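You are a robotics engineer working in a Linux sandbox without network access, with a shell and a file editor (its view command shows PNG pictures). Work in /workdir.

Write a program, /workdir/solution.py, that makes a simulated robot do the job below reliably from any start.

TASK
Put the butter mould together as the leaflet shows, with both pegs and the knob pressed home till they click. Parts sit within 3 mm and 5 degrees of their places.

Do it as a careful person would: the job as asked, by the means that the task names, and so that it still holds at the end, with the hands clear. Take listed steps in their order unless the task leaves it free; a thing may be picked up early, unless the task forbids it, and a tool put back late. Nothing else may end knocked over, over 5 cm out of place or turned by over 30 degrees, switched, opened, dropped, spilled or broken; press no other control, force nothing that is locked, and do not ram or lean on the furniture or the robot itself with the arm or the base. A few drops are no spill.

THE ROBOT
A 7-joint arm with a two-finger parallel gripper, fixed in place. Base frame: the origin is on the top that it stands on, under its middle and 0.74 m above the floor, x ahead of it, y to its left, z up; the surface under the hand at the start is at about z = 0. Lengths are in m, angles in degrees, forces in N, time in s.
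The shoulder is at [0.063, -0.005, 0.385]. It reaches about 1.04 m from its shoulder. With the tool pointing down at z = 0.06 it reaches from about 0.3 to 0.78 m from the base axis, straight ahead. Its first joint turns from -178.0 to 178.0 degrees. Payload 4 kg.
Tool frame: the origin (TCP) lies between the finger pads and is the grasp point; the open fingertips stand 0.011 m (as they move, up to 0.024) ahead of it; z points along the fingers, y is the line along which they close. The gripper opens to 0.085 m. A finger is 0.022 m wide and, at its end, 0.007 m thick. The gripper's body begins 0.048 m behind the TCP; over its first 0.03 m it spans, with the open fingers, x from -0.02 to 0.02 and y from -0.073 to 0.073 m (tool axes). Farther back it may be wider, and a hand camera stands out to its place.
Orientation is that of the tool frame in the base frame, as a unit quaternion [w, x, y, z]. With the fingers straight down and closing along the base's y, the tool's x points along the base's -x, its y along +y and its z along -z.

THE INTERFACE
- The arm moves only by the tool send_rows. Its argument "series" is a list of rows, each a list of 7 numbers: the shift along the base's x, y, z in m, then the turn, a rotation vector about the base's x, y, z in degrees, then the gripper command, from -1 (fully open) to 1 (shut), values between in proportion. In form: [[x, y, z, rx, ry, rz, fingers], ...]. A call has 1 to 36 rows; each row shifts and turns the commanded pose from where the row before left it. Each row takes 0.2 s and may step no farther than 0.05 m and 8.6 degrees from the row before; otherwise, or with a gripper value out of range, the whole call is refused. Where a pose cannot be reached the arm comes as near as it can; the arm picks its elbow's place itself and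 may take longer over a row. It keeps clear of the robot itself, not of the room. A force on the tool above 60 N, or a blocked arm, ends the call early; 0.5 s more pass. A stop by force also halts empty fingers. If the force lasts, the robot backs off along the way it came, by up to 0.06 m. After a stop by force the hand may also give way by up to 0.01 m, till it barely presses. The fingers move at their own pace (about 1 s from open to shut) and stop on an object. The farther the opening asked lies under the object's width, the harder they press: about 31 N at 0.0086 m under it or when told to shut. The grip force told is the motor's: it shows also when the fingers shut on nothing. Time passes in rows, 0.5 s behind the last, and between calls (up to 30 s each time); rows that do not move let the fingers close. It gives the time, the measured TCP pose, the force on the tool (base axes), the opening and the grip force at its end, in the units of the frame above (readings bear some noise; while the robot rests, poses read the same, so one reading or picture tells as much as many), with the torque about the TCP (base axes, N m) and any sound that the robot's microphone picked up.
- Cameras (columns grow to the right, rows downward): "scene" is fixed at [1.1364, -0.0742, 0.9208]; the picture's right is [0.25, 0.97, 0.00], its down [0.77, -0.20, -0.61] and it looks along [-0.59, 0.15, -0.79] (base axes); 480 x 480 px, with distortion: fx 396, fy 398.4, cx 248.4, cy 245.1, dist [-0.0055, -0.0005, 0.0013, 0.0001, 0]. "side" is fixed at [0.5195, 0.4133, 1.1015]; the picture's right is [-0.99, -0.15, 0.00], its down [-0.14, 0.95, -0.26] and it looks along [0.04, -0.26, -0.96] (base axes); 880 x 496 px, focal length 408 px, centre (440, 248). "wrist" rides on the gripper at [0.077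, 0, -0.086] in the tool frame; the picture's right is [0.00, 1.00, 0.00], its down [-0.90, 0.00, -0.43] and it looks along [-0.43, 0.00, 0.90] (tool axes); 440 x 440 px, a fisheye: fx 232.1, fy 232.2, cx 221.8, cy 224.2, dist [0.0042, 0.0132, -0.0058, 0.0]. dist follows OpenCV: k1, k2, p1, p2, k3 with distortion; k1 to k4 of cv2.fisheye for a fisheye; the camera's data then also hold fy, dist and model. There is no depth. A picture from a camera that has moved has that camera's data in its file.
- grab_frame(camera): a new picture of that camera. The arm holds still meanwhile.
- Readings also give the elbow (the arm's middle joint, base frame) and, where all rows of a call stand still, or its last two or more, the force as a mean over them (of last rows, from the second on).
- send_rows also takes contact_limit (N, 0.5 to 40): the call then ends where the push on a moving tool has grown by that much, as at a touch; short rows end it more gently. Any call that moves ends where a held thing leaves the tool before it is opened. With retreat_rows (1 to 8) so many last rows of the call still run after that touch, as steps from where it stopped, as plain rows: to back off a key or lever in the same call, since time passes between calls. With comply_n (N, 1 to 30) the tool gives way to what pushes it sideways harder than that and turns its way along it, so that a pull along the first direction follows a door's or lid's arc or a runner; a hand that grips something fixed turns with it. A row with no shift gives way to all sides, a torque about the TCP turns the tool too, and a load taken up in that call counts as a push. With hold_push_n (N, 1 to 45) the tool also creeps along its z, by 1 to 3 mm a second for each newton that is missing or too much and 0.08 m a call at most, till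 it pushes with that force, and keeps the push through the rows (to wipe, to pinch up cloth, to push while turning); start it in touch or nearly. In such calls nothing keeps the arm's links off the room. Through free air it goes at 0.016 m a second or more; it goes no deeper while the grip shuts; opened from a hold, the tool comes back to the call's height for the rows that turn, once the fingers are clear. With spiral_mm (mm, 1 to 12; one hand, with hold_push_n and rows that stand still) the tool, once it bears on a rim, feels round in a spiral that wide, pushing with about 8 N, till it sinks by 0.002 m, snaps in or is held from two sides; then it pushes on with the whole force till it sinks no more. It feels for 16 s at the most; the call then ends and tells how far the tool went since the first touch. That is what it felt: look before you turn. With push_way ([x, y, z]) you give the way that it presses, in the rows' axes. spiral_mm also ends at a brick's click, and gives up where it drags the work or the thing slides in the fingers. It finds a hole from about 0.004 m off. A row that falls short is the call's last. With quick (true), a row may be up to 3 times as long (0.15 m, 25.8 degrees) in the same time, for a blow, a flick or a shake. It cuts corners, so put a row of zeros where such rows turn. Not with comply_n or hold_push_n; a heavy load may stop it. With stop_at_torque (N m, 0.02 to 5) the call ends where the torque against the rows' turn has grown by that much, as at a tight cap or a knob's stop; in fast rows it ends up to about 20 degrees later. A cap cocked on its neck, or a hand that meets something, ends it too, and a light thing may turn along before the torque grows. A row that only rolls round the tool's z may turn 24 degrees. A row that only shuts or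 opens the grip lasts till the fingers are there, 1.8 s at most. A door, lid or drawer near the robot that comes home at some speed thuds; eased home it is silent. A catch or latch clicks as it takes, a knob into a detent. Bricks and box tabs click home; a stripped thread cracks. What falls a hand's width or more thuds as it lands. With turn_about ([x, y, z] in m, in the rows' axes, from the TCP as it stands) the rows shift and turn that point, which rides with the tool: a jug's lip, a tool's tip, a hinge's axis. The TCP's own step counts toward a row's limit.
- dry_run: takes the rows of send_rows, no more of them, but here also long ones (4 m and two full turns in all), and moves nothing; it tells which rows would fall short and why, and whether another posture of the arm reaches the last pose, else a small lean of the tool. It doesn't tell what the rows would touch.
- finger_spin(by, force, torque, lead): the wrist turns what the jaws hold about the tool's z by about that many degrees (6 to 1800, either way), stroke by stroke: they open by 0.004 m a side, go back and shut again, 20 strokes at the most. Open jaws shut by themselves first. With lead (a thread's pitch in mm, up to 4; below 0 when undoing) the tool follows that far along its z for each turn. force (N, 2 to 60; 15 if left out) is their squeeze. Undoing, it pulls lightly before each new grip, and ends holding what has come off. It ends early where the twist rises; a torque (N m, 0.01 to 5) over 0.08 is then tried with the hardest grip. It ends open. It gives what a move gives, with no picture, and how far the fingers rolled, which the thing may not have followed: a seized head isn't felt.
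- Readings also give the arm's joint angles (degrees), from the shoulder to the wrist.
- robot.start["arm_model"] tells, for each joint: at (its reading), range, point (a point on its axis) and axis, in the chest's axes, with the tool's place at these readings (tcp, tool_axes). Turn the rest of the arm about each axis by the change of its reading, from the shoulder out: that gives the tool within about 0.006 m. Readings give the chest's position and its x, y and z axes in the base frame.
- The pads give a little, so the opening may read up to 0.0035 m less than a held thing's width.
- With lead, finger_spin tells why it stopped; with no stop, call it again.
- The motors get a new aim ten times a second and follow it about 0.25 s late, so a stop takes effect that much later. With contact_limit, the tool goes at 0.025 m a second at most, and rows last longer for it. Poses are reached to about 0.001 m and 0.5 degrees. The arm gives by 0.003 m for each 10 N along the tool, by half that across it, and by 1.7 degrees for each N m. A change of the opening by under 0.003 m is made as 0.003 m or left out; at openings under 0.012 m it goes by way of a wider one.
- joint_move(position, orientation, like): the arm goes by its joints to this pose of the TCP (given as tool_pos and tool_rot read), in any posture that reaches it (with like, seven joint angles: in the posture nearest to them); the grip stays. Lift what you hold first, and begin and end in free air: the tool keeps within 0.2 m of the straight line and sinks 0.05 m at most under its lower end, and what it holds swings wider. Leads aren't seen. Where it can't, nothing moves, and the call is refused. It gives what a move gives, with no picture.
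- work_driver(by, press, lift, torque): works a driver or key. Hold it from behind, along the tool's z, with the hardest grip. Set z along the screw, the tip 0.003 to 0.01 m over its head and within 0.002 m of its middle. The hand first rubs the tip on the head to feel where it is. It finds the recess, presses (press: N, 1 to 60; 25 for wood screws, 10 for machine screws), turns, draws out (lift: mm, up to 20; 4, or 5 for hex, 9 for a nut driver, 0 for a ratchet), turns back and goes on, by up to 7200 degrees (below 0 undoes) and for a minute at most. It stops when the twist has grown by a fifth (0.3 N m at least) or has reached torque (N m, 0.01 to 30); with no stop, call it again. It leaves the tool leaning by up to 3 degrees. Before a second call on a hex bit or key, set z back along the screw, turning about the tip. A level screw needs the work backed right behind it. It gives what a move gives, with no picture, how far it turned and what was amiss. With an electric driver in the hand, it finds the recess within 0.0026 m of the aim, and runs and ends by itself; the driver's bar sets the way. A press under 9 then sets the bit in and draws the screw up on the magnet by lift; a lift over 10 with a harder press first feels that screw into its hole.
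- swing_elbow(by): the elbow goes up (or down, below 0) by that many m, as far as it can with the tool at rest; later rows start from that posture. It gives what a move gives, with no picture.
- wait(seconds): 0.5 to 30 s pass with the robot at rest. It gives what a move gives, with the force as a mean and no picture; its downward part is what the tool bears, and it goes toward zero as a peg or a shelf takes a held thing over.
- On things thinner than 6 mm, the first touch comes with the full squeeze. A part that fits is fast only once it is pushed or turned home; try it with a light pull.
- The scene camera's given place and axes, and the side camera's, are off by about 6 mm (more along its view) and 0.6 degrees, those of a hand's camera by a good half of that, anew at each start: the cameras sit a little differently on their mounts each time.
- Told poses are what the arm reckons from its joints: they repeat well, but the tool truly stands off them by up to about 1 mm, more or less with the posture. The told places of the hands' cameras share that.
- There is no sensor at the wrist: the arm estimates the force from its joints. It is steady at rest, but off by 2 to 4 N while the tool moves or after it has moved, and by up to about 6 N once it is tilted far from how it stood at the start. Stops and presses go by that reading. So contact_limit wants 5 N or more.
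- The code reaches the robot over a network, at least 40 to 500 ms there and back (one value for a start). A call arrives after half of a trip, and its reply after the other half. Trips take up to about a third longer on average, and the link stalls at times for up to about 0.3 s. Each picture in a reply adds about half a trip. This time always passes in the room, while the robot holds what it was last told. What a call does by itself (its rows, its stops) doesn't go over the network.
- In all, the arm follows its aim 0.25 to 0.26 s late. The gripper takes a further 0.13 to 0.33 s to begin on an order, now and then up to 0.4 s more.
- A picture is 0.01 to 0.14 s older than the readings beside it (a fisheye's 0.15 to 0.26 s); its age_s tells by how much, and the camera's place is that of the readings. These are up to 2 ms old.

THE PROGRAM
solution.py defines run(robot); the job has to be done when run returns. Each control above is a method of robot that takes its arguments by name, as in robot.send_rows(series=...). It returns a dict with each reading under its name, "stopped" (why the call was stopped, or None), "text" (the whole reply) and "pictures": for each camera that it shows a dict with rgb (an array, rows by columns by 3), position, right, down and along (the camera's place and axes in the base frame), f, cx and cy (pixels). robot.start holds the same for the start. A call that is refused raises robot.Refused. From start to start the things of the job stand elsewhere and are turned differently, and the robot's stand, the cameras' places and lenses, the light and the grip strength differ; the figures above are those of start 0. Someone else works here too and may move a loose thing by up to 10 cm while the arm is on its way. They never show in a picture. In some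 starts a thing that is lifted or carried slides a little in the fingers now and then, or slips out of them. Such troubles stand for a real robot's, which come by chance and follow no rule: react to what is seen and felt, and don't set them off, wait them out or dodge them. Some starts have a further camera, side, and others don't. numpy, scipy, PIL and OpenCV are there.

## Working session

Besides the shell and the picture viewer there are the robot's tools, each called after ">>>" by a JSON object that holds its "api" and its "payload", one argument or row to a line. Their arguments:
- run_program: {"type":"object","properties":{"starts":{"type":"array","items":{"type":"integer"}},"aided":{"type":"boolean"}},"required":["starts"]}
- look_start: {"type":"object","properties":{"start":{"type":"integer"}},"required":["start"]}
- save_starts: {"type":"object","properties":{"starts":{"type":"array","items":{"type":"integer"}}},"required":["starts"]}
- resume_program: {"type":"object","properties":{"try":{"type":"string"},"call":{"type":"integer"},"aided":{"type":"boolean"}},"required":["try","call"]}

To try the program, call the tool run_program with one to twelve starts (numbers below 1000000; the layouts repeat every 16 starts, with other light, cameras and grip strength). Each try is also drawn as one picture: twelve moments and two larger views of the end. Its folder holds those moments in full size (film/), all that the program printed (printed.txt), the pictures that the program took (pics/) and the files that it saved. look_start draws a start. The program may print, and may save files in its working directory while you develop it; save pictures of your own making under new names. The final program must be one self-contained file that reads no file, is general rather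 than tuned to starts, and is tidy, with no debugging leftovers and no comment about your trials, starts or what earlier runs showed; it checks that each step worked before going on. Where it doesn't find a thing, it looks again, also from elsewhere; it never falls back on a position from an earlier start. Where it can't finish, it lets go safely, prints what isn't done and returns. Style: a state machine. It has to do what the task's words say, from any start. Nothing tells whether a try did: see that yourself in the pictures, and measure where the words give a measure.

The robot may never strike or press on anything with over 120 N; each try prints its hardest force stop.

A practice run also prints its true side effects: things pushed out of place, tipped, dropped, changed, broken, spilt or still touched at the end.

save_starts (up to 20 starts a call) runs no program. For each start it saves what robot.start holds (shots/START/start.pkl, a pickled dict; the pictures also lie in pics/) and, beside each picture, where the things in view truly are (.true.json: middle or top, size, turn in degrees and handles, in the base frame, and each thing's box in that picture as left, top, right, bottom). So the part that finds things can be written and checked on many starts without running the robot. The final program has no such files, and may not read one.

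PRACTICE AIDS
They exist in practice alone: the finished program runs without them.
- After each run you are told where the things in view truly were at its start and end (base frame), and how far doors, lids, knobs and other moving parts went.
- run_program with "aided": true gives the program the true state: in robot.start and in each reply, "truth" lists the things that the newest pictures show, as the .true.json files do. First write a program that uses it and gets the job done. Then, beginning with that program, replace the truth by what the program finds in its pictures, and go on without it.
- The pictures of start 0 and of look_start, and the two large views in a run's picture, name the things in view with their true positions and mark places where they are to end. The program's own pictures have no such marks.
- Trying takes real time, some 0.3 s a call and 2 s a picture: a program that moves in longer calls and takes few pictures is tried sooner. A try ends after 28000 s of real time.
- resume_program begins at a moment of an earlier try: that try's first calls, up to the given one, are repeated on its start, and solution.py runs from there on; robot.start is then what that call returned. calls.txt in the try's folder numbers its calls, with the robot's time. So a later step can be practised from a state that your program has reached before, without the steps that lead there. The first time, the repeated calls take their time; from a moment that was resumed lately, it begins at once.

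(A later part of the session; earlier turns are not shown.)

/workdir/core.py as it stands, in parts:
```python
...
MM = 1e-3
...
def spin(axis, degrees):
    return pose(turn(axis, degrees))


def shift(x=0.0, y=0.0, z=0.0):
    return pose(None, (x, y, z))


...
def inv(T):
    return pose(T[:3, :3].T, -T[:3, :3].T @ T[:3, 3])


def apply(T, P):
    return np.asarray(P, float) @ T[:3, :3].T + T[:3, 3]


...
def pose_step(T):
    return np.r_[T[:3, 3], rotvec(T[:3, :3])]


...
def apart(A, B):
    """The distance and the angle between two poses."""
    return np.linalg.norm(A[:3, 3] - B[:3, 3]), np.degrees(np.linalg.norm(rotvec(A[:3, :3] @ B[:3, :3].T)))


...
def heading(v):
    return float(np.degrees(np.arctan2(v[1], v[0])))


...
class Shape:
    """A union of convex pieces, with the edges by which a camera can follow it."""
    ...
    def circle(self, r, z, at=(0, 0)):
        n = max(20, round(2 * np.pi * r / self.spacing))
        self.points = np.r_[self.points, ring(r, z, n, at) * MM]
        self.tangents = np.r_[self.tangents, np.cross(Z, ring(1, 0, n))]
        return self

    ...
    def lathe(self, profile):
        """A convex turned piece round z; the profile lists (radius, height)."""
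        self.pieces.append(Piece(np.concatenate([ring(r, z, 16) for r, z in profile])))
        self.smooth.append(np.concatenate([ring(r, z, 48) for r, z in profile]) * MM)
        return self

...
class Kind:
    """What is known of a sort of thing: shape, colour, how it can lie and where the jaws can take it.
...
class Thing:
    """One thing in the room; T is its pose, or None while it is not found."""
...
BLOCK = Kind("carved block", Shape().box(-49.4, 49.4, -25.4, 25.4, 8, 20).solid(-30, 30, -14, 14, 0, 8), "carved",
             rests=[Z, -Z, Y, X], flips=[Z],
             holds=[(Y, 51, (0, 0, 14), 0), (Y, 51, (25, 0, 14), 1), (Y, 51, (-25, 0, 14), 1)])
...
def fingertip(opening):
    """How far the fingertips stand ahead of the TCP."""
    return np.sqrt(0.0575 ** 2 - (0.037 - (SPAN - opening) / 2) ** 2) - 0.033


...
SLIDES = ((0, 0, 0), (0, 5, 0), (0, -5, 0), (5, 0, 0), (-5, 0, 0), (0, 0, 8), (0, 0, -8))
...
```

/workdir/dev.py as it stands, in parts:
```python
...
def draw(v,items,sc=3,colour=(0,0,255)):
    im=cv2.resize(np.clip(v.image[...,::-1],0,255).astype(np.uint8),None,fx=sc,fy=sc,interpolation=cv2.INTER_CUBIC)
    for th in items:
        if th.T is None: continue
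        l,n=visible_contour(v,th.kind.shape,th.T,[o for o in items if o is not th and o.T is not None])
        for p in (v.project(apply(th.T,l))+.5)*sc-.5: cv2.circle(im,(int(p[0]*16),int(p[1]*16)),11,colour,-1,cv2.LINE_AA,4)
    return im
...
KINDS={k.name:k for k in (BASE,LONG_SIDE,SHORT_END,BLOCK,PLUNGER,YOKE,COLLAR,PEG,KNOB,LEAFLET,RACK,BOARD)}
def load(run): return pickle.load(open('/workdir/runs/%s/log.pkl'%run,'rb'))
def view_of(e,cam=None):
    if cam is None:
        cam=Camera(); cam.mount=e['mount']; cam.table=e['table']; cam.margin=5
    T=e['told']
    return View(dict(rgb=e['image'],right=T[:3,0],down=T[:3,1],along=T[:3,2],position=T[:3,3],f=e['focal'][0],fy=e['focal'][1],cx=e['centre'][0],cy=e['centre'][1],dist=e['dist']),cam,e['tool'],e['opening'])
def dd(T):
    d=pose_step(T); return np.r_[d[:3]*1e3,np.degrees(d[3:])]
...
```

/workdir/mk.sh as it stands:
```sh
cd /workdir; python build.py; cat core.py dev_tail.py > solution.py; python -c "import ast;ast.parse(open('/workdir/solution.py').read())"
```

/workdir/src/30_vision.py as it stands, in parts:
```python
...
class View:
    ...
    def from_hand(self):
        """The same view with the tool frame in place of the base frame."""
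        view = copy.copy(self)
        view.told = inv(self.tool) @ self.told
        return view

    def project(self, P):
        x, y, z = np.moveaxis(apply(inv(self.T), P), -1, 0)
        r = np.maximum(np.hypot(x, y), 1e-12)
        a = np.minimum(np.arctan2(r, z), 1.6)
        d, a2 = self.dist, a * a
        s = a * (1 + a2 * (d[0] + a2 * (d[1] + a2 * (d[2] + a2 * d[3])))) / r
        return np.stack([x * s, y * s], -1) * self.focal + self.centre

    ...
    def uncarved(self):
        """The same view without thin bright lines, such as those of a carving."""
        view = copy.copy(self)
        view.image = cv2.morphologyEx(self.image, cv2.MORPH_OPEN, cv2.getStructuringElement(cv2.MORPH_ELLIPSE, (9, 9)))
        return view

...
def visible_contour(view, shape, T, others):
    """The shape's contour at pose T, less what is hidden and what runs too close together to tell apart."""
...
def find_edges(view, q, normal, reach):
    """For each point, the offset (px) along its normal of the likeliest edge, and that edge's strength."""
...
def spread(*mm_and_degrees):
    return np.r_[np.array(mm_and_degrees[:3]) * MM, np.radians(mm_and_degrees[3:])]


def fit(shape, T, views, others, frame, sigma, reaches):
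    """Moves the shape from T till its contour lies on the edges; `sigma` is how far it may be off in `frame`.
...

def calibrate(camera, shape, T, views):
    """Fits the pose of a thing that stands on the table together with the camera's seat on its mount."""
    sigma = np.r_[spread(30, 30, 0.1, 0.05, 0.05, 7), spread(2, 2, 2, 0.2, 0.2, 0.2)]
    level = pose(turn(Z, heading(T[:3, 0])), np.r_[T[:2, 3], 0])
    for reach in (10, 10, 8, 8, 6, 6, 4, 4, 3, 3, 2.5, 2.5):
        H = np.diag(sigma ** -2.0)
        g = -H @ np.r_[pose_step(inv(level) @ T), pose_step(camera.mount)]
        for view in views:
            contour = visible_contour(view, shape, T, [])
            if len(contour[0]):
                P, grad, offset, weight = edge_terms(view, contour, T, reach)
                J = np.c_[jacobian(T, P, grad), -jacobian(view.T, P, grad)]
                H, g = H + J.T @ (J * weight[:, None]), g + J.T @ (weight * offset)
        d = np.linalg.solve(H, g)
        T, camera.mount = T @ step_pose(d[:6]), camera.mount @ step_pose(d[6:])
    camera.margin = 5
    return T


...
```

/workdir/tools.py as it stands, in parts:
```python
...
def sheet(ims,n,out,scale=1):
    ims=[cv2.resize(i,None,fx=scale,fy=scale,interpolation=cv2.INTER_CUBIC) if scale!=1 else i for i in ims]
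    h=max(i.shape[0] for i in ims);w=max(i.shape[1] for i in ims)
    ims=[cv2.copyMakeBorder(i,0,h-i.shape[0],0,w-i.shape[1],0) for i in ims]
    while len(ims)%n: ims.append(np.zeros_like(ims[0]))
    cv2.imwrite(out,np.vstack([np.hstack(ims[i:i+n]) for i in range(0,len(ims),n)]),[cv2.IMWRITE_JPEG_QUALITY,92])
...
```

View /workdir/v/b.jpg

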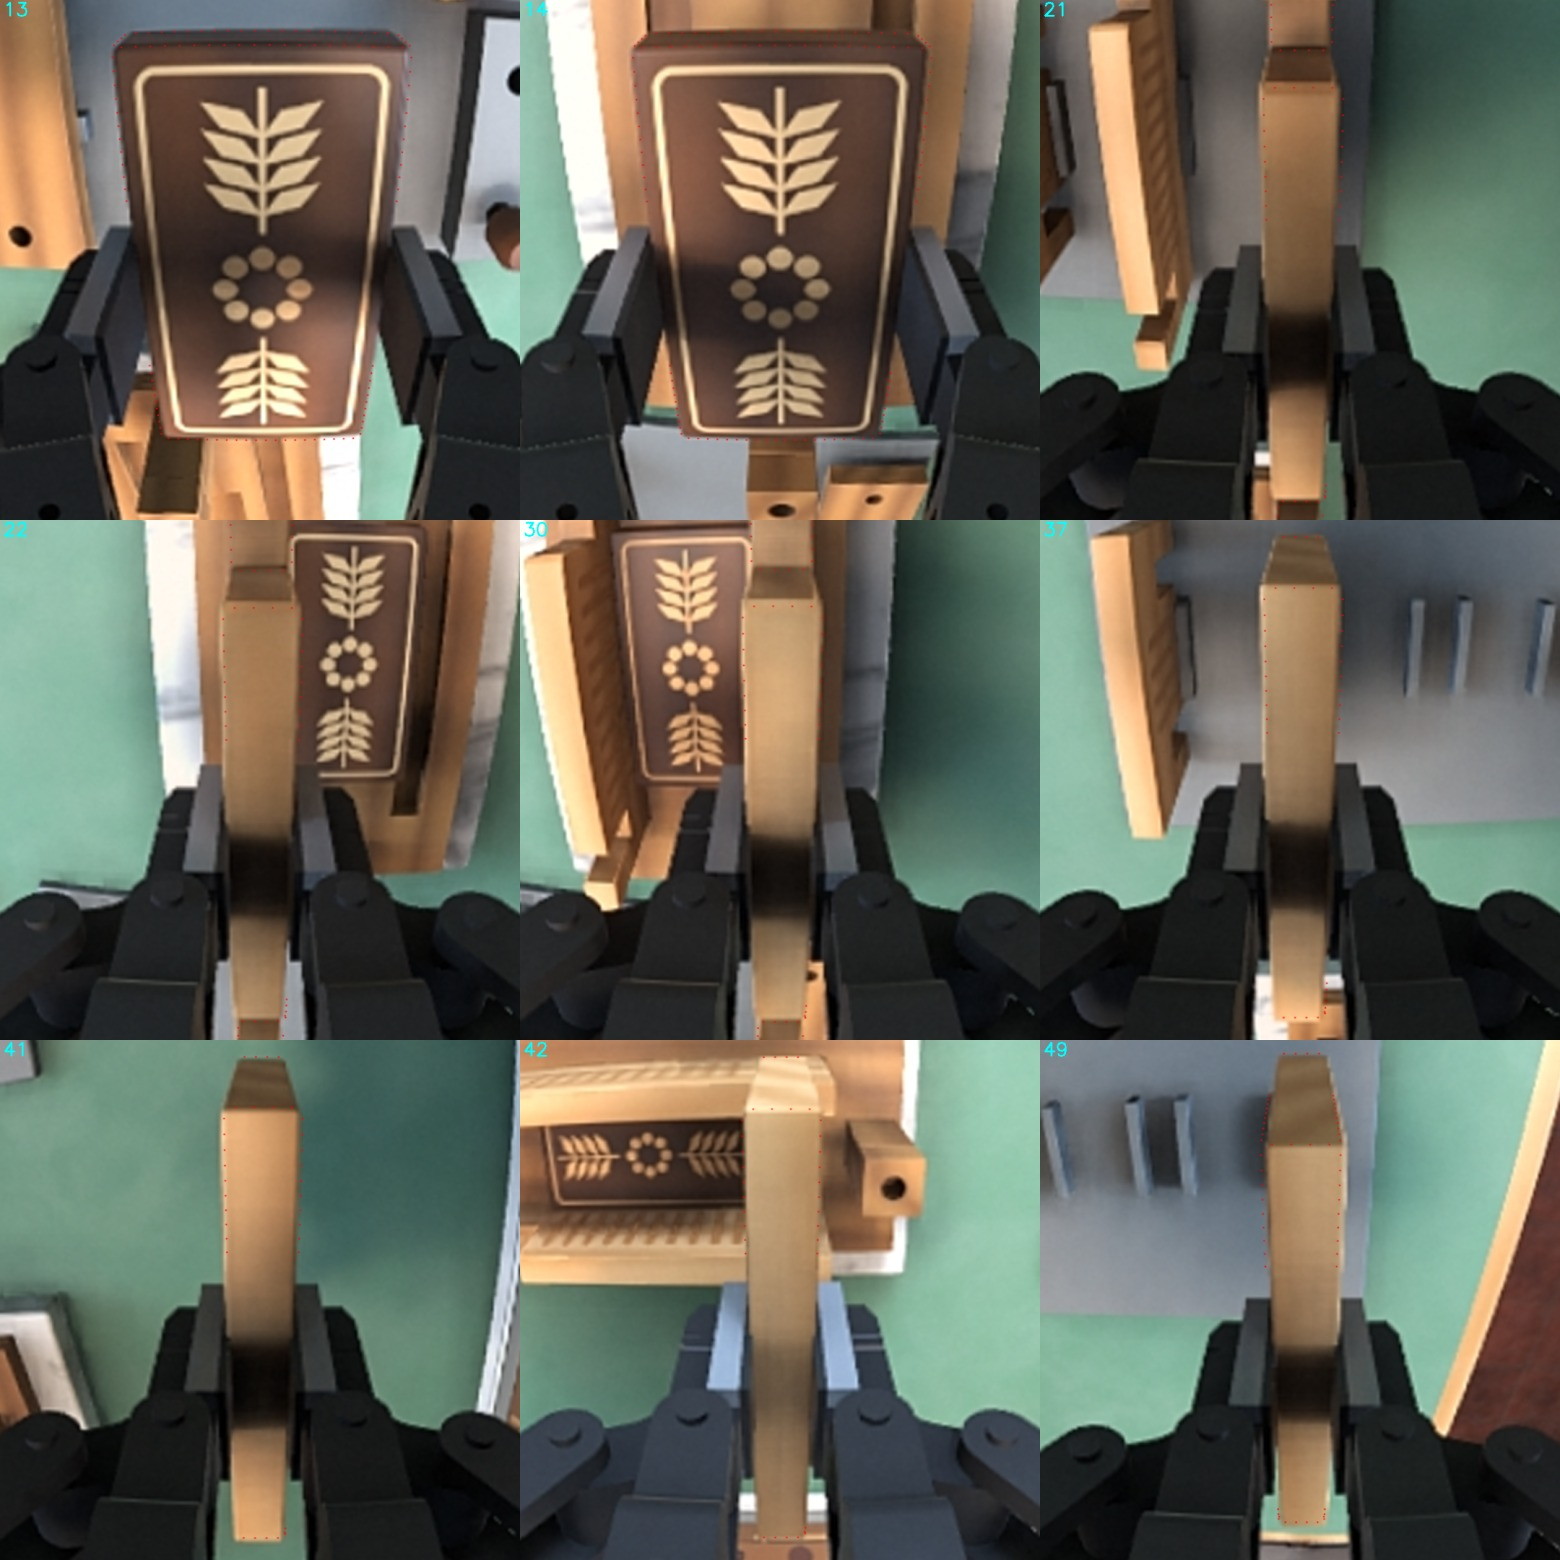

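View /workdir/v/a.jpg

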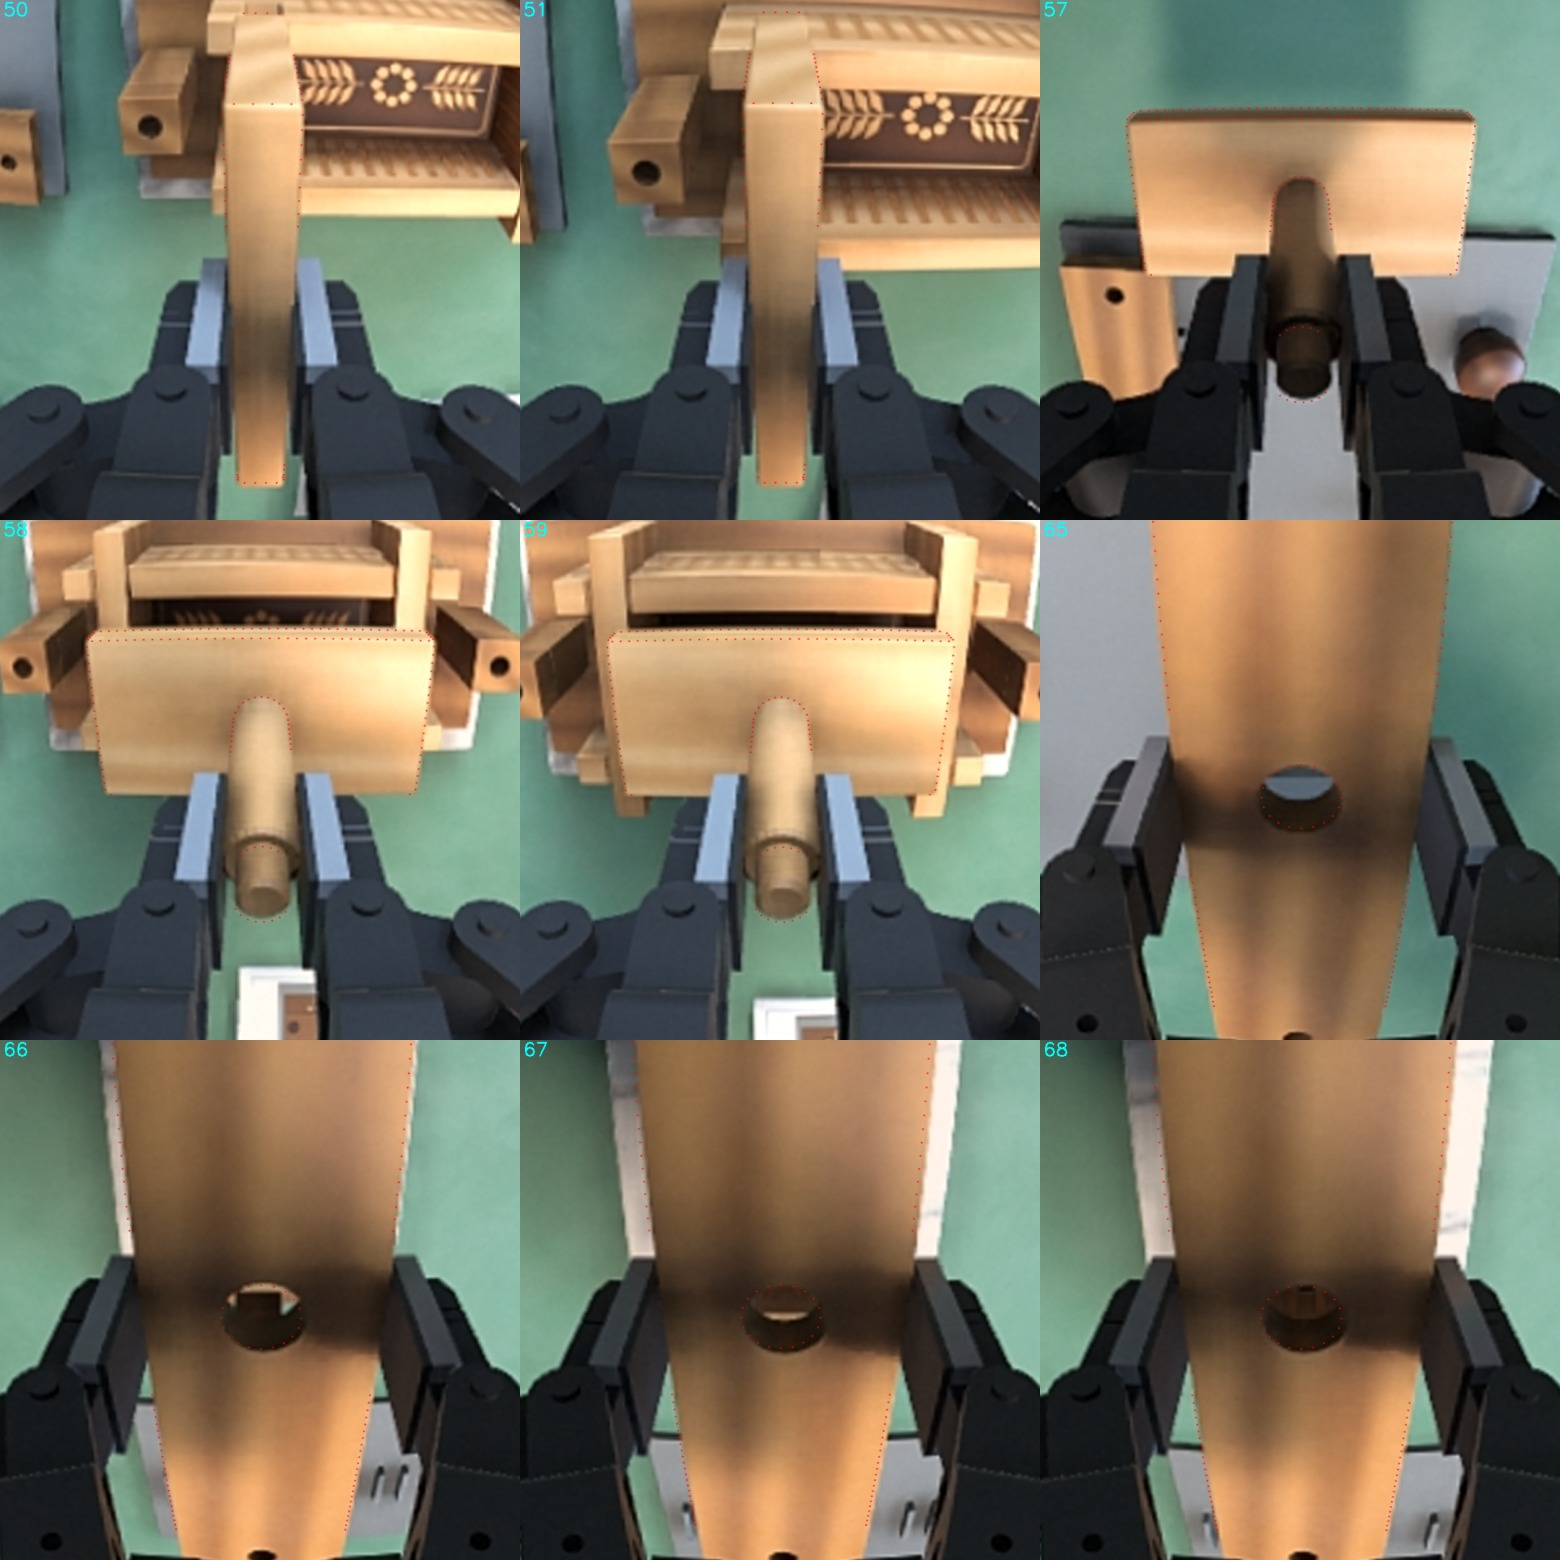

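```bash
cd /workdir && sed -n 1,30p runs/014_start11/calls.txt | cut -c1-260; wc -l runs/014_start11/calls.txt; ls -la --time-style=full-iso runs/014_start11 | sed -n 1,12p; ls -la --time-style=full-iso runs/014_start11/o0[0-9]0_* ; ls -d --full-time runs/012* | cut -c30-
```

```text
1 1.6 s send_rows
2 9.7 s joint_move
3 10.7 s send_rows
4 10.7 s grab_frame
5 12.5 s joint_move
6 13.4 s send_rows
7 13.5 s grab_frame
8 15.2 s joint_move
9 16.4 s send_rows
10 16.5 s grab_frame
11 18.4 s joint_move
12 19.3 s send_rows
13 19.4 s grab_frame
14 21.3 s joint_move
15 22.2 s send_rows
16 22.3 s grab_frame
17 24.1 s joint_move
18 25.1 s send_rows
19 25.1 s grab_frame
20 62.2 s joint_move
21 64.4 s send_rows
22 64.4 s grab_frame
23 69.3 s joint_move
24 70.2 s send_rows
25 70.3 s grab_frame
26 75.5 s joint_move
27 76.5 s send_rows
28 76.5 s grab_frame
29 81.3 s joint_move
30 82.3 s send_rows
1346 runs/014_start11/calls.txt
total 84516
drwxr-xr-x  4 agent agent     4096 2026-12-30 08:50:06.227507189 +0000 .
drwxr-xr-x 28 agent agent     4096 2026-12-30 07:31:01.747720258 +0000 ..
-rw-r--r--  1 agent agent    30679 1970-01-01 00:00:00.000000000 +0000 calls.txt
drwxr-xr-x  2 agent agent     4096 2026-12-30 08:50:06.067507196 +0000 film
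-rw-r--r--  1 agent agent  1293232 1970-01-01 00:00:00.000000000 +0000 film.png
-rw-r--r--  1 agent agent 77360286 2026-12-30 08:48:54.759510398 +0000 log.pkl
-rw-r--r--  1 agent agent    99194 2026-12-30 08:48:54.667510403 +0000 log.txt
-rw-r--r--  1 agent agent    66728 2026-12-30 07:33:23.229745236 +0000 o010_locate.jpg
-rw-r--r--  1 agent agent    66294 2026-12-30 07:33:23.279713902 +0000 o011_locate.jpg
-rw-r--r--  1 agent agent    59509 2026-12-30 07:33:34.364795577 +0000 o012_approach.jpg
-rw-r--r--  1 agent agent    59993 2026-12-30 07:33:51.947712615 +0000 o013_lift.jpg
-rw-r--r-- 1 agent agent 66728 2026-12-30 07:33:23.229745236 +0000 runs/014_start11/o010_locate.jpg
-rw-r--r-- 1 agent agent 52833 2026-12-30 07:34:54.729117898 +0000 runs/014_start11/o020_approach.jpg
-rw-r--r-- 1 agent agent 52266 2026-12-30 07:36:44.991704843 +0000 runs/014_start11/o030_align.jpg
-rw-r--r-- 1 agent agent 45566 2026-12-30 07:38:30.503700105 +0000 runs/014_start11/o040_approach.jpg
-rw-r--r-- 1 agent agent 65444 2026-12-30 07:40:54.071693658 +0000 runs/014_start11/o050_align.jpg
-rw-r--r-- 1 agent agent 65399 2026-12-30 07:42:18.204651016 +0000 runs/014_start11/o060_align.jpg
-rw-r--r-- 1 agent agent 58366 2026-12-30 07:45:03.877543579 +0000 runs/014_start11/o070_locate.jpg
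-rw-r--r-- 1 agent agent 54818 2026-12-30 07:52:54.093219823 +0000 runs/014_start11/o080_align.jpg
-rw-r--r-- 1 agent agent 52789 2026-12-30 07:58:49.663645354 +0000 runs/014_start11/o090_lift.jpg
 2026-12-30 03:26:03.288380350 +0000 runs/012_start25
 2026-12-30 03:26:03.748380329 +0000 runs/012_start26
 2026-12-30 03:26:12.508379935 +0000 runs/012_start27
 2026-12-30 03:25:45.068381168 +0000 runs/012_start28
 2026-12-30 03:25:43.980381217 +0000 runs/012_start29
 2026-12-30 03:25:47.572381055 +0000 runs/012_start30
 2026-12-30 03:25:42.240381295 +0000 runs/012_start31
```

```bash
cd /workdir && python - <<'E'
s=open('src/30_vision.py').read()
s=s.replace('''def calibrate(camera, shape, T, views):''','''def advantage(view, shape, T, U):
    """How much better the shape lies on the view's edges at U than at T, where the two differ (-1 to 1)."""
    shares = []
    for A, B in ((T, U), (U, T)):
        local, normal = visible_contour(view, shape, A, [])
        q = view.project(apply(A, local))
        differs = np.clip(np.abs(((view.project(apply(B, local)) - q) * normal).sum(1)) - 1.3, 0, 1)
        offset, strength = find_edges(view, q, normal, 1.5)
        shares.append(differs @ (np.clip((strength - 4) / 8, 0, 1) * (np.abs(offset) < 1.2)) / (differs.sum() + 4))
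    return shares[1] - shares[0]


def calibrate(camera, shape, T, views):''')
open('src/30_vision.py','w').write(s)
E
sh mk.sh; cat > t12.py <<'E'
from dev import *
import sys,time
SL=[(0,0,0),(3,0,0),(7,0,0),(-3,0,0),(0,4,0),(0,-4,0),(0,0,7),(0,0,-7),(3,0,15),(3,0,-15),(0,0,30),(0,0,-30)]
def slide(view,kind,seat,width):
    shape=kind.shape
    down=-view.tool[2,:3]
    if kind is BLOCK: view=view.uncarved()
    view=view.from_hand()
    pads=shift(z=fingertip(width)-10*MM)@spin(Y,heading((down[2],down[0])))
    loose=spread(1,0.3,3,0.4,4,0.5)
    out=[]
    for z,x,deg in SL:
        S=pads@shift(x*MM,0,z*MM)@spin(Y,deg)@inv(pads)@seat
        U,sup=fit(shape,S,[view],[],pads,loose,(6,5,4,3,2.5,2.5))
        U,sup=fit(shape,U,[view],[],pads,loose/3,(3,2.5,2.5))
        d=dd(inv(pads)@U@inv(seat)@pads)
        out.append((advantage(view,shape,seat,U),sup,d,U))
    return out,pads
W={'carved block':.051,'long side':.012,'short end':.012,'plunger':.016,'yoke':.05,'peg':.018}
rng=np.random.default_rng(0)
for run in sys.argv[1:]:
  L=load(run)
  for e in L[:86]:
    if e['state'] in('lift','align') and e['grip'] is not None:
        v=view_of(e); k=KINDS[e['part']]; seat=inv(e['plan_grip']); t=time.time()
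        out,pads=slide(v,k,seat,W[e['part']])
        a,s,d,U=max(out,key=lambda o:o[0])
        line='%3d %-12s none: %.2f %s'%(e['n'],e['part'],a,d[[0,2,4]].round(1))
        for z,deg in ((2,0),(5,0),(0,5),(2,-12)):
            wrong=inv(pads@shift(0,0,z*MM)@spin(Y,deg)@inv(pads))@seat
            out,_=slide(v,k,wrong,W[e['part']])
            a,s,d,U=max([o for o in out if o[0]>0.3] or out,key=lambda o:o[1]+0.5*o[0]-0.01*np.hypot(o[2][0]*2,o[2][2]*.5)-0.002*abs(o[2][4]))
            line+=' | %.2f %-17s'%(a,dd(inv(seat)@U)[:3].round(1))+'%4.1f'%apart(seat,U)[1]
        print(line,flush=True)
E
python t12.py 014_start11
```

```text
 13 carved block none: 0.22 [ 0.1  1.5 -1. ] | 0.53 [-0.3 -0.1 -1.5]  1.0 | 0.85 [-0.2 -0.1 -1.5]  1.0 | 0.75 [-0.2 -0.1 -1.5]  1.0 | 0.63 [-0.2 -0.1 -1.5]  1.0
 14 carved block none: 0.54 [-0.3  1.  -0.2] | 0.73 [-0.3  0.3 -1. ]  0.4 | 0.75 [ 0.1  0.3 -0.9]  0.7 | 0.69 [ 0.1  0.3 -0.9]  0.8 | 0.63 [-0.4  0.3 -1. ]  0.4
 15 carved block none: 0.29 [0.3 0.1 0.7] | 0.66 [1.2 0.1 1.2]     1.7 | 0.70 [0.7 0.5 0.2]     1.0 | 0.73 [0.6 0.5 0.2]     1.0 | 0.63 [0.7 0.5 0.2]     1.0
 16 carved block none: 0.02 [0.1 0.3 0.3] | 0.37 [ 0.1  0.4 -0.2]  0.5 | 0.72 [ 0.2  0.4 -0.3]  0.4 | 0.50 [ 0.2  0.4 -0.3]  0.5 | 0.55 [ 0.2  0.3 -0.3]  0.3
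 21 long side    none: 0.49 [ 0.6  0.5 -0.4] | 0.47 [ 0.6  0.3 -1.1]  0.2 | 0.49 [ 0.7  0.4 -1. ]  0.2 | 0.42 [-4.   0.2  3.8]  4.5 | 0.54 [ 0.2  0.3 -0.5]  0.5
 22 long side    none: 0.27 [0.8 0.9 0.1] | 0.60 [ 1.   0.4 -0.9]  0.2 | 0.71 [ 1.   0.4 -0.9]  0.2 | 0.37 [-3.9  0.1  3.7]  4.6 | 0.52 [ 0.5  0.3 -0.5]  0.3
 23 long side    none: 0.29 [ 0.7  0.4 -0.1] | 0.54 [ 1.   0.4 -0.9]  0.3 | 0.75 [-3.9  0.1  3.7]  4.4 | 0.36 [-3.5  0.2  3.2]  4.0 | 0.48 [ 0.7  0.4 -0.4]  0.2
 24 long side    none: 0.16 [0.6 0.9 0.3] | 0.38 [0.8 0.  0. ]     0.2 | 0.47 [ 0.8  0.  -0. ]  0.2 | 0.57 [-3.1 -0.   4.5]  3.8 | 0.58 [1.  0.  0.2]     0.3
 29 long side    none: 0.22 [0.4 0.3 0.2] | 0.55 [ 0.1  0.2 -1.9]  0.5 | 0.64 [ 0.6  0.2 -0.3]  0.3 | 0.57 [-3.5  0.   4. ]  4.3 | 0.56 [-0.5  0.1 -1.1]  1.0
 30 long side    none: 0.28 [ 0.6  0.6 -0.6] | 0.53 [ 0.1 -0.1 -0.6]  0.7 | 0.47 [ 1.1 -0.   0.2]  0.7 | 0.62 [ 0.1 -0.1 -0.6]  0.7 | 0.64 [ 0.1 -0.1 -0.5]  0.6
 31 long side    none: 0.56 [ 0.8  0.4 -0.7] | 0.61 [ 0.3  0.1 -0.3]  0.8 | 0.68 [ 0.2  0.1 -0.3]  0.8 | 0.74 [-0.1  0.1 -0.6]  1.0 | 0.59 [ 0.2  0.1 -0.3]  0.8
 32 long side    none: 0.32 [ 0.6  0.6 -0.5] | 0.59 [1.4 0.2 0.5]     1.0 | 0.54 [1.4 0.2 0.5]     1.0 | 0.41 [-2.7  0.1  4.7]  3.8 | 0.56 [1.6 0.2 0.6]     1.2
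 37 short end    none: 0.26 [ 0.9 -2.  -0.1] | 0.54 [-0.7 -0.3  1.9]  0.2 | 0.75 [-0.8 -0.3  1.9]  0.2 | 0.41 [-0.8 -0.3  1.9]  0.2 | 0.73 [-0.7 -0.3  1.9]  0.3
 41 short end    none: 0.48 [-1.1  3.5  0.3] | 0.63 [ 0.8 -0.5 -2.9]  0.3 | 0.75 [ 0.4 -0.2  0.7]  0.4 | 0.51 [ 0.4 -0.1  0.6]  0.4 | 0.77 [ 0.5 -0.2  0.6]  0.4
 42 short end    none: 0.21 [ 2.8 -0.2 -3.6] | 0.06 [-0.3  0.   1.1]  0.5 | 0.56 [-0.3  0.1  1.2]  0.5 | 0.31 [-0.3  0.   1.1]  0.5 | 0.63 [-0.3  0.   1.2]  0.6
 43 short end    none: 0.00 [ 0.3 -0.8  0.5] | 0.53 [-0.8 -0.1  0.9]  0.5 | 0.73 [-0.6 -0.1  0.6]  0.5 | 0.32 [-0.7 -0.1  0.8]  0.5 | 0.75 [-0.8 -0.1  0.9]  0.5
 44 short end    none: 0.00 [ 0.1 -0.7  0.5] | 0.10 [-0.3 -0.2  0. ]  3.0 | 0.47 [-0.5 -0.2  0.7]  0.6 | 0.51 [-0.5 -0.2  0.7]  0.5 | 0.68 [-0.3 -0.2  0.3]  0.5
 49 short end    none: 0.35 [-1.   1.8  0.1] | 0.37 [-0.8 -0.2  0.3]  0.5 | 0.62 [-0.6 -0.2  0.5]  0.4 | 0.56 [-1.2 -0.2  0.1]  0.7 | 0.65 [-1.1  0.  -3.1]  0.6
 50 short end    none: 0.33 [ 0.1 -0.9 -0.7] | 0.00 [-0.1  0.   1.3]  0.2 | 0.67 [-0.1  0.   1.3]  0.2 | 0.64 [-0.1  0.   1.3]  0.2 | 0.67 [-0.5  0.1  0.8]  0.6
 51 short end    none: 0.46 [-0.3 -0.6 -0.8] | -0.00 [-1.  -0.2  0.5]  0.8 | 0.69 [-0.7 -0.2  0.9]  0.2 | 0.56 [-2.3 -0.1 -0.4]  1.5 | 0.75 [-1.  -0.2  0.6]  0.8
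 52 short end    none: 0.16 [-0.3 -1.5 -2.2] | 0.00 [-0.4  0.   0.9]  0.3 | 0.67 [-0.4  0.   0.9]  0.3 | 0.54 [-1.7  0.1 -0.2]  1.4 | 0.56 [-0.6 -0.   0.5]  0.8
 57 plunger      none: 0.13 [ 0.9  1.3 -1.7] | 0.77 [ 0.4 -0.7  0.2]  1.2 | 0.81 [ 0.4 -0.7  0.2]  1.2 | 0.91 [ 0.4 -0.7  0.2]  1.2 | 0.59 [ 0.3 -3.8  0.5]  3.6
 58 plunger      none: 0.37 [ 1.3 -0.6 -0.5] | 0.55 [0.1 0.7 0.5]     0.5 | 0.73 [0.1 0.7 0.5]     0.5 | 0.68 [0.1 0.7 0.5]     0.5 | 0.66 [0.1 0.7 0.5]     0.5
 59 plunger      none: 0.03 [ 0.9 -0.2 -0.2] | 0.48 [-0.   0.7  0.2]  0.2 | 0.68 [-0.   0.7  0.2]  0.2 | 0.59 [-0.   0.7  0.2]  0.2 | 0.45 [0.  0.7 0.2]     0.3
 60 plunger      none: 0.47 [ 0.9  0.4 -0. ] | 0.61 [-0.4  0.8 -0.4]  0.2 | 0.62 [-0.4  0.8 -0.4]  0.2 | 0.63 [-0.4  0.9 -0.5]  0.2 | 0.69 [-0.3  0.8 -0.4]  0.2
 65 yoke         none: 0.15 [-0.4 -0.7 -0. ] | 0.68 [ 0.4 -0.4  0.7]  0.2 | 0.87 [ 0.4 -0.4  0.7]  0.2 | 0.81 [ 0.4 -0.4  0.7]  0.1 | 0.86 [ 0.4 -0.4  0.7]  0.1
 66 yoke         none: 0.50 [ 0. -1.  0.] | 0.63 [-0.1  0.5  0.9]  0.2 | 0.79 [0.1 0.6 1.1]     0.2 | 0.81 [0.1 0.6 1. ]     0.2 | 0.81 [0.  0.5 0.8]     0.2
 67 yoke         none: 0.74 [-0.1 -1.3 -0.1] | 0.80 [0.1 0.8 1.3]     0.3 | 0.79 [0.1 0.8 1.4]     0.3 | 0.78 [0.1 0.8 1.4]     0.2 | 0.81 [0.  0.8 1.4]     0.2
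 68 yoke         none: 0.82 [-0.1 -0.7 -0.1] | 0.81 [0.2 0.7 0.7]     0.3 | 0.82 [0.2 0.7 0.7]     0.2 | 0.84 [0.2 0.7 0.7]     0.3 | 0.89 [0.1 0.7 0.8]     0.3
 73 peg          none: 0.00 [ 0.3  0.3 -0.3] | 0.73 [ 0.2  0.2 -0.3]  0.2 | 0.72 [ 0.1  0.2 -0.5]  0.2 | 0.27 [ 0.1  0.2 -0.4]  0.3 | 0.77 [ 0.2  0.2 -0.2]  0.3
 74 peg          none: 0.00 [ 0.5 -0.1 -0.4] | 0.73 [ 0.4 -0.1  0.3]  0.6 | 0.72 [ 0.4 -0.1  0.3]  0.6 | 0.37 [ 0.3 -0.1  0. ]  0.3 | 0.72 [ 0.3 -0.1  0.2]  0.5
 75 peg          none: 0.00 [ 0.5 -0.1  0. ] | 0.70 [-0.8 -0.   0.5]  2.5 | 0.72 [-2.6 -0.   1.8]  6.9 | 0.32 [ 1.7 -0.   3.3]  2.3 | 0.59 [-1.1  0.   0.3]  2.8
 76 peg          none: 0.16 [ 0.3 -0.1  1.7] | 0.63 [1.6 0.5 0.7]     1.3 | 0.66 [1.6 0.5 0.7]     1.3 | 0.31 [1.5 0.5 0.5]     1.4 | 0.76 [1.5 0.5 0.6]     1.4
 77 peg          none: 0.23 [-0.9  0.5 12.7] | 0.21 [1.6 0.1 1.4]     2.0 | 0.69 [-0.9  0.   3.8]  4.8 | 0.33 [6.8 0.  0.8]    12.1 | 0.34 [6.7 0.  0.2]    12.7
 78 peg          none: 0.31 [ 0.2 -1.3  3.5] | 0.43 [2.6 0.4 1.5]     3.3 | 0.68 [2.8 0.4 1.8]     3.2 | 0.49 [2.6 0.4 1.5]     3.3 | 0.77 [2.6 0.4 1.3]     3.7
 79 peg          none: 0.00 [ 0.5 -1.1  1.3] | 0.48 [1.6 0.  1.4]     1.2 | 0.69 [1.7 0.1 1.4]     1.2 | 0.51 [1.3 0.  1.2]     0.9 | 0.70 [1.8 0.1 1.6]     1.2
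 80 peg          none: 0.53 [-0.3 -2.8 11.2] | 0.49 [2.  0.1 4.8]     0.4 | 0.01 [1.3 0.1 5.5]     1.7 | 0.54 [-0.1  0.   4.5]  2.5 | 0.00 [ 7.4 -0.1  3. ] 12.1
 81 peg          none: 0.55 [-0.  -3.   9.9] | 0.53 [6.6 0.1 3.5]     9.9 | 0.51 [6.6 0.1 3.6]     9.8 | 0.54 [5.9 0.1 3.7]     8.5 | 0.10 [6.6 0.1 3.6]     9.8
 82 peg          none: 0.56 [-0.  -2.8 10.1] | 0.55 [6.7 0.3 3.4]    10.0 | 0.57 [1.7 0.1 5. ]     0.5 | 0.55 [6.3 0.2 2.4]    10.6 | -0.00 [6.7 0.3 3.2]    10.2
 83 peg          none: 0.35 [-0.2  0.4 32.6] | 0.15 [ 3.8 -0.2  4.7]  5.2 | 0.04 [ 3.8 -0.2  4.7]  5.2 | 0.31 [ 2.2 -0.2  5.2]  1.9 | 0.32 [ 9.7 -0.2  4.8] 15.8
 84 peg          none: 0.33 [ 0.   0.9 32.4] | 0.29 [ 2.8 -0.   3.6]  4.6 | 0.08 [-0.6 -0.   4.7]  2.3 | 0.23 [ 1.4 -0.   3.8]  1.8 | 0.35 [22.1  0.2 11.4] 42.0
 85 peg          none: 0.37 [ 0.   0.9 32.5] | 0.25 [ 2.9 -0.1  3.7]  4.6 | 0.06 [-16.4  -0.   12.4]31.1 | 0.23 [ 4.4 -0.1  3.7]  6.8 | 0.33 [22.1  0.  11.3] 41.5
```

```bash
cd /workdir && cp -r src src_old1 && python - <<'E'
s=open('src/30_vision.py').read()
s=s.replace('''def calibrate(camera, shape, T, views):''','''SLIDES = ((0, 0, 0), (3, 0, 0), (7, 0, 0), (12, 0, 0), (-3, 0, 0), (0, 4, 0), (0, -4, 0), (0, 0, 7), (0, 0, -7),
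          (3, 0, 15), (3, 0, -15), (0, 0, 30), (0, 0, -30), (0, 0, 45), (0, 0, -45))


def slid_to(view, kind, seat, pads, doubt):
    """The pose to which a held thing has plainly slid from its seat, or None; z of the frame `pads` points down.

    With `doubt`, there is cause to think that it has, and less proof will do.
    """
    leeway, found = spread(1, 0.3, 3, 0.4, 4, 0.5), []
    for down, along, degrees in SLIDES:
        T = pads @ shift(along * MM, 0, down * MM) @ spin(Y, degrees) @ inv(pads) @ seat
        T = fit(kind.shape, T, [view], [], pads, leeway, (6, 5, 4, 3, 2.5, 2.5))[0]
        T, support = fit(kind.shape, T, [view], [], pads, leeway / 3, (3, 2.5, 2.5))
        d, proof = pose_step(inv(pads) @ T @ inv(seat) @ pads), advantage(view, kind.shape, seat, T)
        odd = 20 * abs(d[0]) + 5 * abs(d[2]) + 15 * max(-d[2], 0) + 0.15 * abs(d[4])
        found.append((support + proof / 2 - odd, proof, T))
    _, proof, T = max(found, key=lambda entry: entry[0])
    way = np.linalg.norm(apply(T, kind.corners) - apply(seat, kind.corners), axis=1).max()
    return T if proof > (0.25 if doubt else 0.35) and way > (1.5 if doubt else 2.6) * MM else None


def calibrate(camera, shape, T, views):''')
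s=s.replace('''    shares = []
    for A, B in ((T, U), (U, T)):''','''    view, shares = view.uncarved() if shape is BLOCK.shape else view, []
    for A, B in ((T, U), (U, T)):''')
open('src/30_vision.py','w').write(s)
E
sh mk.sh; cat > t12.py <<'E'
from dev import *
import sys,time
W={'carved block':.051,'long side':.012,'short end':.012,'plunger':.016,'yoke':.05,'peg':.018}
for run in sys.argv[1:]:
  L=load(run)
  for e in L[:86]:
    if e['state'] in('lift','align') and e['grip'] is not None:
        v=view_of(e); k=KINDS[e['part']]; seat=inv(e['plan_grip']); t=time.time()
        down=-v.tool[2,:3]; pads=shift(z=fingertip(W[e['part']])-10*MM)@spin(Y,heading((down[2],down[0])))
        line='%3d %-12s'%(e['n'],e['part'])
        for z,deg in ((0,0),(3,0),(7,0),(0,6),(3,-12)):
            wrong=inv(pads@shift(0,0,z*MM)@spin(Y,deg)@inv(pads))@seat
            U=slid_to(v.from_hand(),k,wrong,pads,False)
            line+=' | %-22s'%('-' if U is None else '%s %.1f'%(dd(inv(seat)@U)[:3].round(1),apart(seat,U)[1]))
        print(line,'%.1fs'%((time.time()-t)/5),flush=True)
E
python t12.py 014_start11 | cut -c1-150
```

```text
 13 carved block | -                      | [-0.2 -0.1 -1.5] 1.0   | [-0.7 -0.1 -1.4] 0.4   | [-0.2 -0.1 -1.5] 1.0   | [-0.7 -0.1 -1.4] 0.3   0.2s
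 14 carved block | -                      | [-0.4  0.3 -1. ] 0.4   | [-0.3  0.3 -1. ] 0.4   | [ 0.1  0.3 -0.9] 0.7   | [-0.4  0.3 -1. ] 0.4   0.2s
 15 carved block | -                      | [1.4 0.2 1.6] 2.0      | [1.2 0.1 1.2] 1.7      | [1.  0.1 1. ] 1.5      | [2.  0.4 2.6] 2.9      0.2s
 16 carved block | -                      | [-0.7  0.3  0.6] 1.3   | [ 0.1  0.4 -0.2] 0.5   | [ 0.2  0.4 -0.3] 0.5   | [ 1.6 -0.2  2.5] 2.5   0.2s
 21 long side    | -                      | [ 0.7  0.4 -1. ] 0.2   | [ 0.3  0.3 -0.4] 0.5   | [-4.1  0.2  3.7] 4.5   | [2.6 0.2 1.4] 2.3      0.1s
 22 long side    | -                      | [ 1.   0.4 -0.9] 0.2   | [ 0.6  0.3 -0.5] 0.3   | [-3.9  0.3 -3.5] 4.4   | -                      0.1s
 23 long side    | -                      | [ 0.6  0.4 -0.4] 0.2   | [ 0.7  0.3 -0.4] 0.2   | -                      | [3.2 0.2 1.9] 3.6      0.1s
 24 long side    | -                      | [ 0.8  0.  -0. ] 0.2   | [-3.5 -0.   5.8] 4.4   | [-3.7 -0.   4.3] 4.2   | [1.9 0.2 0.8] 1.6      0.1s
 29 long side    | -                      | [ 0.6  0.1 -0.3] 0.4   | [ 0.6  0.2 -0.3] 0.3   | [ 0.7  0.2 -0.3] 0.3   | [1.6 0.2 0.5] 1.1      0.1s
 30 long side    | -                      | [ 1.1 -0.   0.2] 0.7   | [ 1.1 -0.   0.2] 0.7   | [ 0.  -0.1 -0.7] 0.7   | [3.6 0.1 2.2] 3.2      0.1s
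 31 long side    | -                      | [ 0.2  0.1 -0.3] 0.8   | [-2.5  0.1  6.6] 4.2   | [ 0.1  0.  -0.5] 0.9   | [4.  0.1 2.8] 3.3      0.1s
 32 long side    | -                      | [1.1 0.2 0.2] 0.6      | [1.4 0.2 0.5] 1.0      | [ 0.2  0.1 -0.5] 0.6   | [1.6 0.2 0.6] 1.1      0.1s
 37 short end    | -                      | -                      | [-0.8 -0.3  1.9] 0.2   | [-0.8 -0.3  1.9] 0.2   | [-0.9 -0.3  2.3] 1.2   0.1s
 41 short end    | [ 0.8 -0.5 -2.9] 0.3   | -                      | [ 0.4 -0.1  0.7] 0.4   | [ 0.5 -0.3  0.6] 0.2   | [ 0.4 -0.3  0.7] 0.2   0.1s
 42 short end    | -                      | -                      | [-0.3  0.1  1.2] 0.5   | [-0.3  0.   1.1] 0.5   | [-0.3  0.   1.2] 0.6   0.1s
 43 short end    | -                      | -                      | [1.7 0.  5.6] 2.4      | [-0.7 -0.1  0.8] 0.5   | [-0.8 -0.   0.9] 0.5   0.1s
 44 short end    | -                      | -                      | [-0.5 -0.2  0.7] 0.6   | [-0.5 -0.2  0.7] 0.5   | [-0.5 -0.1  0.7] 0.6   0.1s
 49 short end    | -                      | [-0.6 -0.2  0.5] 0.4   | [-0.6 -0.2  0.5] 0.4   | [-1.2 -0.2  0.1] 0.7   | [-0.6 -0.2  0.5] 0.4   0.1s
 50 short end    | -                      | -                      | [-0.   0.   1.4] 0.2   | [-0.1  0.   1.3] 0.2   | [-0.1  0.   1.3] 0.2   0.1s
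 51 short end    | -                      | -                      | [-0.8 -0.2  0.9] 0.2   | [-2.1 -0.1 -0.2] 1.4   | [ 1.8 -0.1 -1.5] 2.5   0.1s
 52 short end    | -                      | -                      | [-0.4  0.   0.8] 0.3   | [ 1.1 -0.2 -0.9] 1.6   | [-0.4  0.   0.9] 0.3   0.1s
 57 plunger      | -                      | [ 0.4 -0.7  0.3] 1.2   | [ 0.4 -0.7  0.2] 1.2   | [ 0.4 -0.7  0.2] 1.2   | [0.5 2.8 0.1] 1.3      0.1s
 58 plunger      | -                      | [0.1 0.7 0.6] 0.5      | [0.1 0.7 0.5] 0.5      | [0.1 0.7 0.5] 0.5      | [0.  0.8 0.6] 0.5      0.1s
 59 plunger      | -                      | [-0.   0.7  0.2] 0.2   | [-0.   0.7  0.2] 0.2   | [-0.   0.7  0.2] 0.2   | -                      0.1s
 60 plunger      | -                      | [-0.4  0.8 -0.4] 0.3   | [-0.4  0.8 -0.4] 0.2   | [-0.4  0.9 -0.5] 0.2   | [-0.4  3.3 -0.5] 1.8   0.1s
 65 yoke         | -                      | -                      | [ 0.4 -0.4  0.7] 0.1   | [ 0.4 -0.4  0.7] 0.1   | [-1.3  0.1  2.6] 2.1   0.1s
 66 yoke         | -                      | -                      | [0.1 0.6 1.1] 0.2      | [0.1 0.6 1. ] 0.2      | [-1.4  0.   3.4] 2.2   0.1s
 67 yoke         | -                      | -                      | [0.1 0.8 1.4] 0.2      | [0.1 0.8 1.4] 0.2      | [0.1 0.8 1.4] 0.2      0.1s
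 68 yoke         | -                      | [0.2 0.7 0.7] 0.3      | [0.2 0.7 0.7] 0.2      | [0.2 0.7 0.7] 0.3      | [0.2 0.7 0.8] 0.2      0.1s
 73 peg          | -                      | [ 0.1  0.2 -0.5] 0.2   | [ 0.3  0.2 -0.1] 0.4   | [ 0.1  0.2 -0.4] 0.3   | [ 0.3  0.1 -0.3] 0.0   0.1s
 74 peg          | -                      | [ 0.4 -0.1  0.4] 0.6   | [ 0.4 -0.1  0.3] 0.6   | [ 0.3 -0.1  0. ] 0.3   | [ 0.4 -0.1  0.3] 0.5   0.1s
 75 peg          | -                      | [-0.8  0.   0.7] 2.8   | [-0.8 -0.   0.5] 2.5   | -                      | [ 0.8 -0.   0.3] 0.2   0.1s
 76 peg          | -                      | -                      | [1.6 0.5 0.7] 1.3      | [1.5 0.5 0.6] 1.4      | [1.5 0.5 0.6] 1.4      0.1s
 77 peg          | -                      | -                      | [-2.1 -0.   4.9] 8.1   | -                      | [ 7.1 -0.1  0.8] 12.7  0.1s
 78 peg          | -                      | [2.5 0.4 1.4] 3.3      | [2.8 0.5 1.9] 3.2      | [2.6 0.4 1.5] 3.3      | [2.7 0.4 1.8] 3.2      0.1s
 79 peg          | -                      | -                      | [1.7 0.1 1.5] 1.1      | [1.4 0.1 1. ] 1.4      | [1.6 0.1 1.3] 1.2      0.1s
 80 peg          | [2.  0.1 4.8] 0.4      | [ 7.2 -0.1  3.5] 10.9  | -                      | [-0.3  0.   4.9] 3.4   | -                      0.1s
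 81 peg          | [6.6 0.1 3.5] 10.0     | [6.6 0.1 3.5] 9.9      | [6.6 0.1 3.6] 9.8      | [5.9 0.1 3.7] 8.5      | -                      0.1s
 82 peg          | [6.7 0.3 3.3] 10.1     | [6.7 0.3 3.4] 10.0     | [2.6 0.2 4.5] 1.5      | [3.6 0.2 3.4] 4.7      | -                      0.1s
 83 peg          | -                      | -                      | -                      | -                      | -                      0.1s
 84 peg          | -                      | -                      | -                      | -                      | -                      0.1s
 85 peg          | -                      | -                      | -                      | -                      | -                      0.1s
```

```bash
cd /workdir && cat > t13.py <<'E'
from dev import *
import tools
L=load('014_start11'); ims=[]
sh=Shape(1).lathe([(2.6, 0), (4.05, 2), (4.05, 27.3)]).lathe([(8.4, 27.3), (9, 27.9), (9, 38.5), (8.4,41.5), (6.3, 44.8)]).circle(6.3,44.8)
k=Kind('p',sh,'walnut',round=True)
for n,deg in ((73,0),(74,0),(82,10),(83,45),(85,45),(90,0)):
    e=L[n]; v=view_of(e).from_hand(); seat=inv(e['plan_grip'])
    pads=shift(z=fingertip(.018)-10*MM)
    if deg:
        T,s=max((fit(sh,pads@shift(x*MM,0,z*MM)@spin(Y,d)@inv(pads)@seat,[v],[],pads,spread(3,.3,3,.3,8,.3),(8,6,5,4,3,2.5,2.5)) for d in (deg-8,deg,deg+8) for x in(-4,0,4) for z in (-8,-4,0,4)),key=lambda f:f[1])
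        print(n,s,dd(inv(pads)@T@inv(seat)@pads))
    else: T=seat
    v.image=e['image'].astype(np.float32)
    im=draw(v,[Thing(k,T)],6); c=v.project(apply(T,k.middle))*6
    ims.append(cv2.getRectSubPix(im,(400,640),(float(c[0]),float(c[1]))))
tools.sheet(ims,3,'/workdir/v/a.jpg',1)
E
python t13.py
```

```text
82 0.5826763292179455 [-1.88 -0.16  0.8   0.09 11.44  0.  ]
83 0.6845779203133624 [-6.43  0.13  1.72 -0.05 48.25  0.03]
85 0.725086773019453 [-5.23  0.04  0.91  0.01 48.18 -0.01]
```

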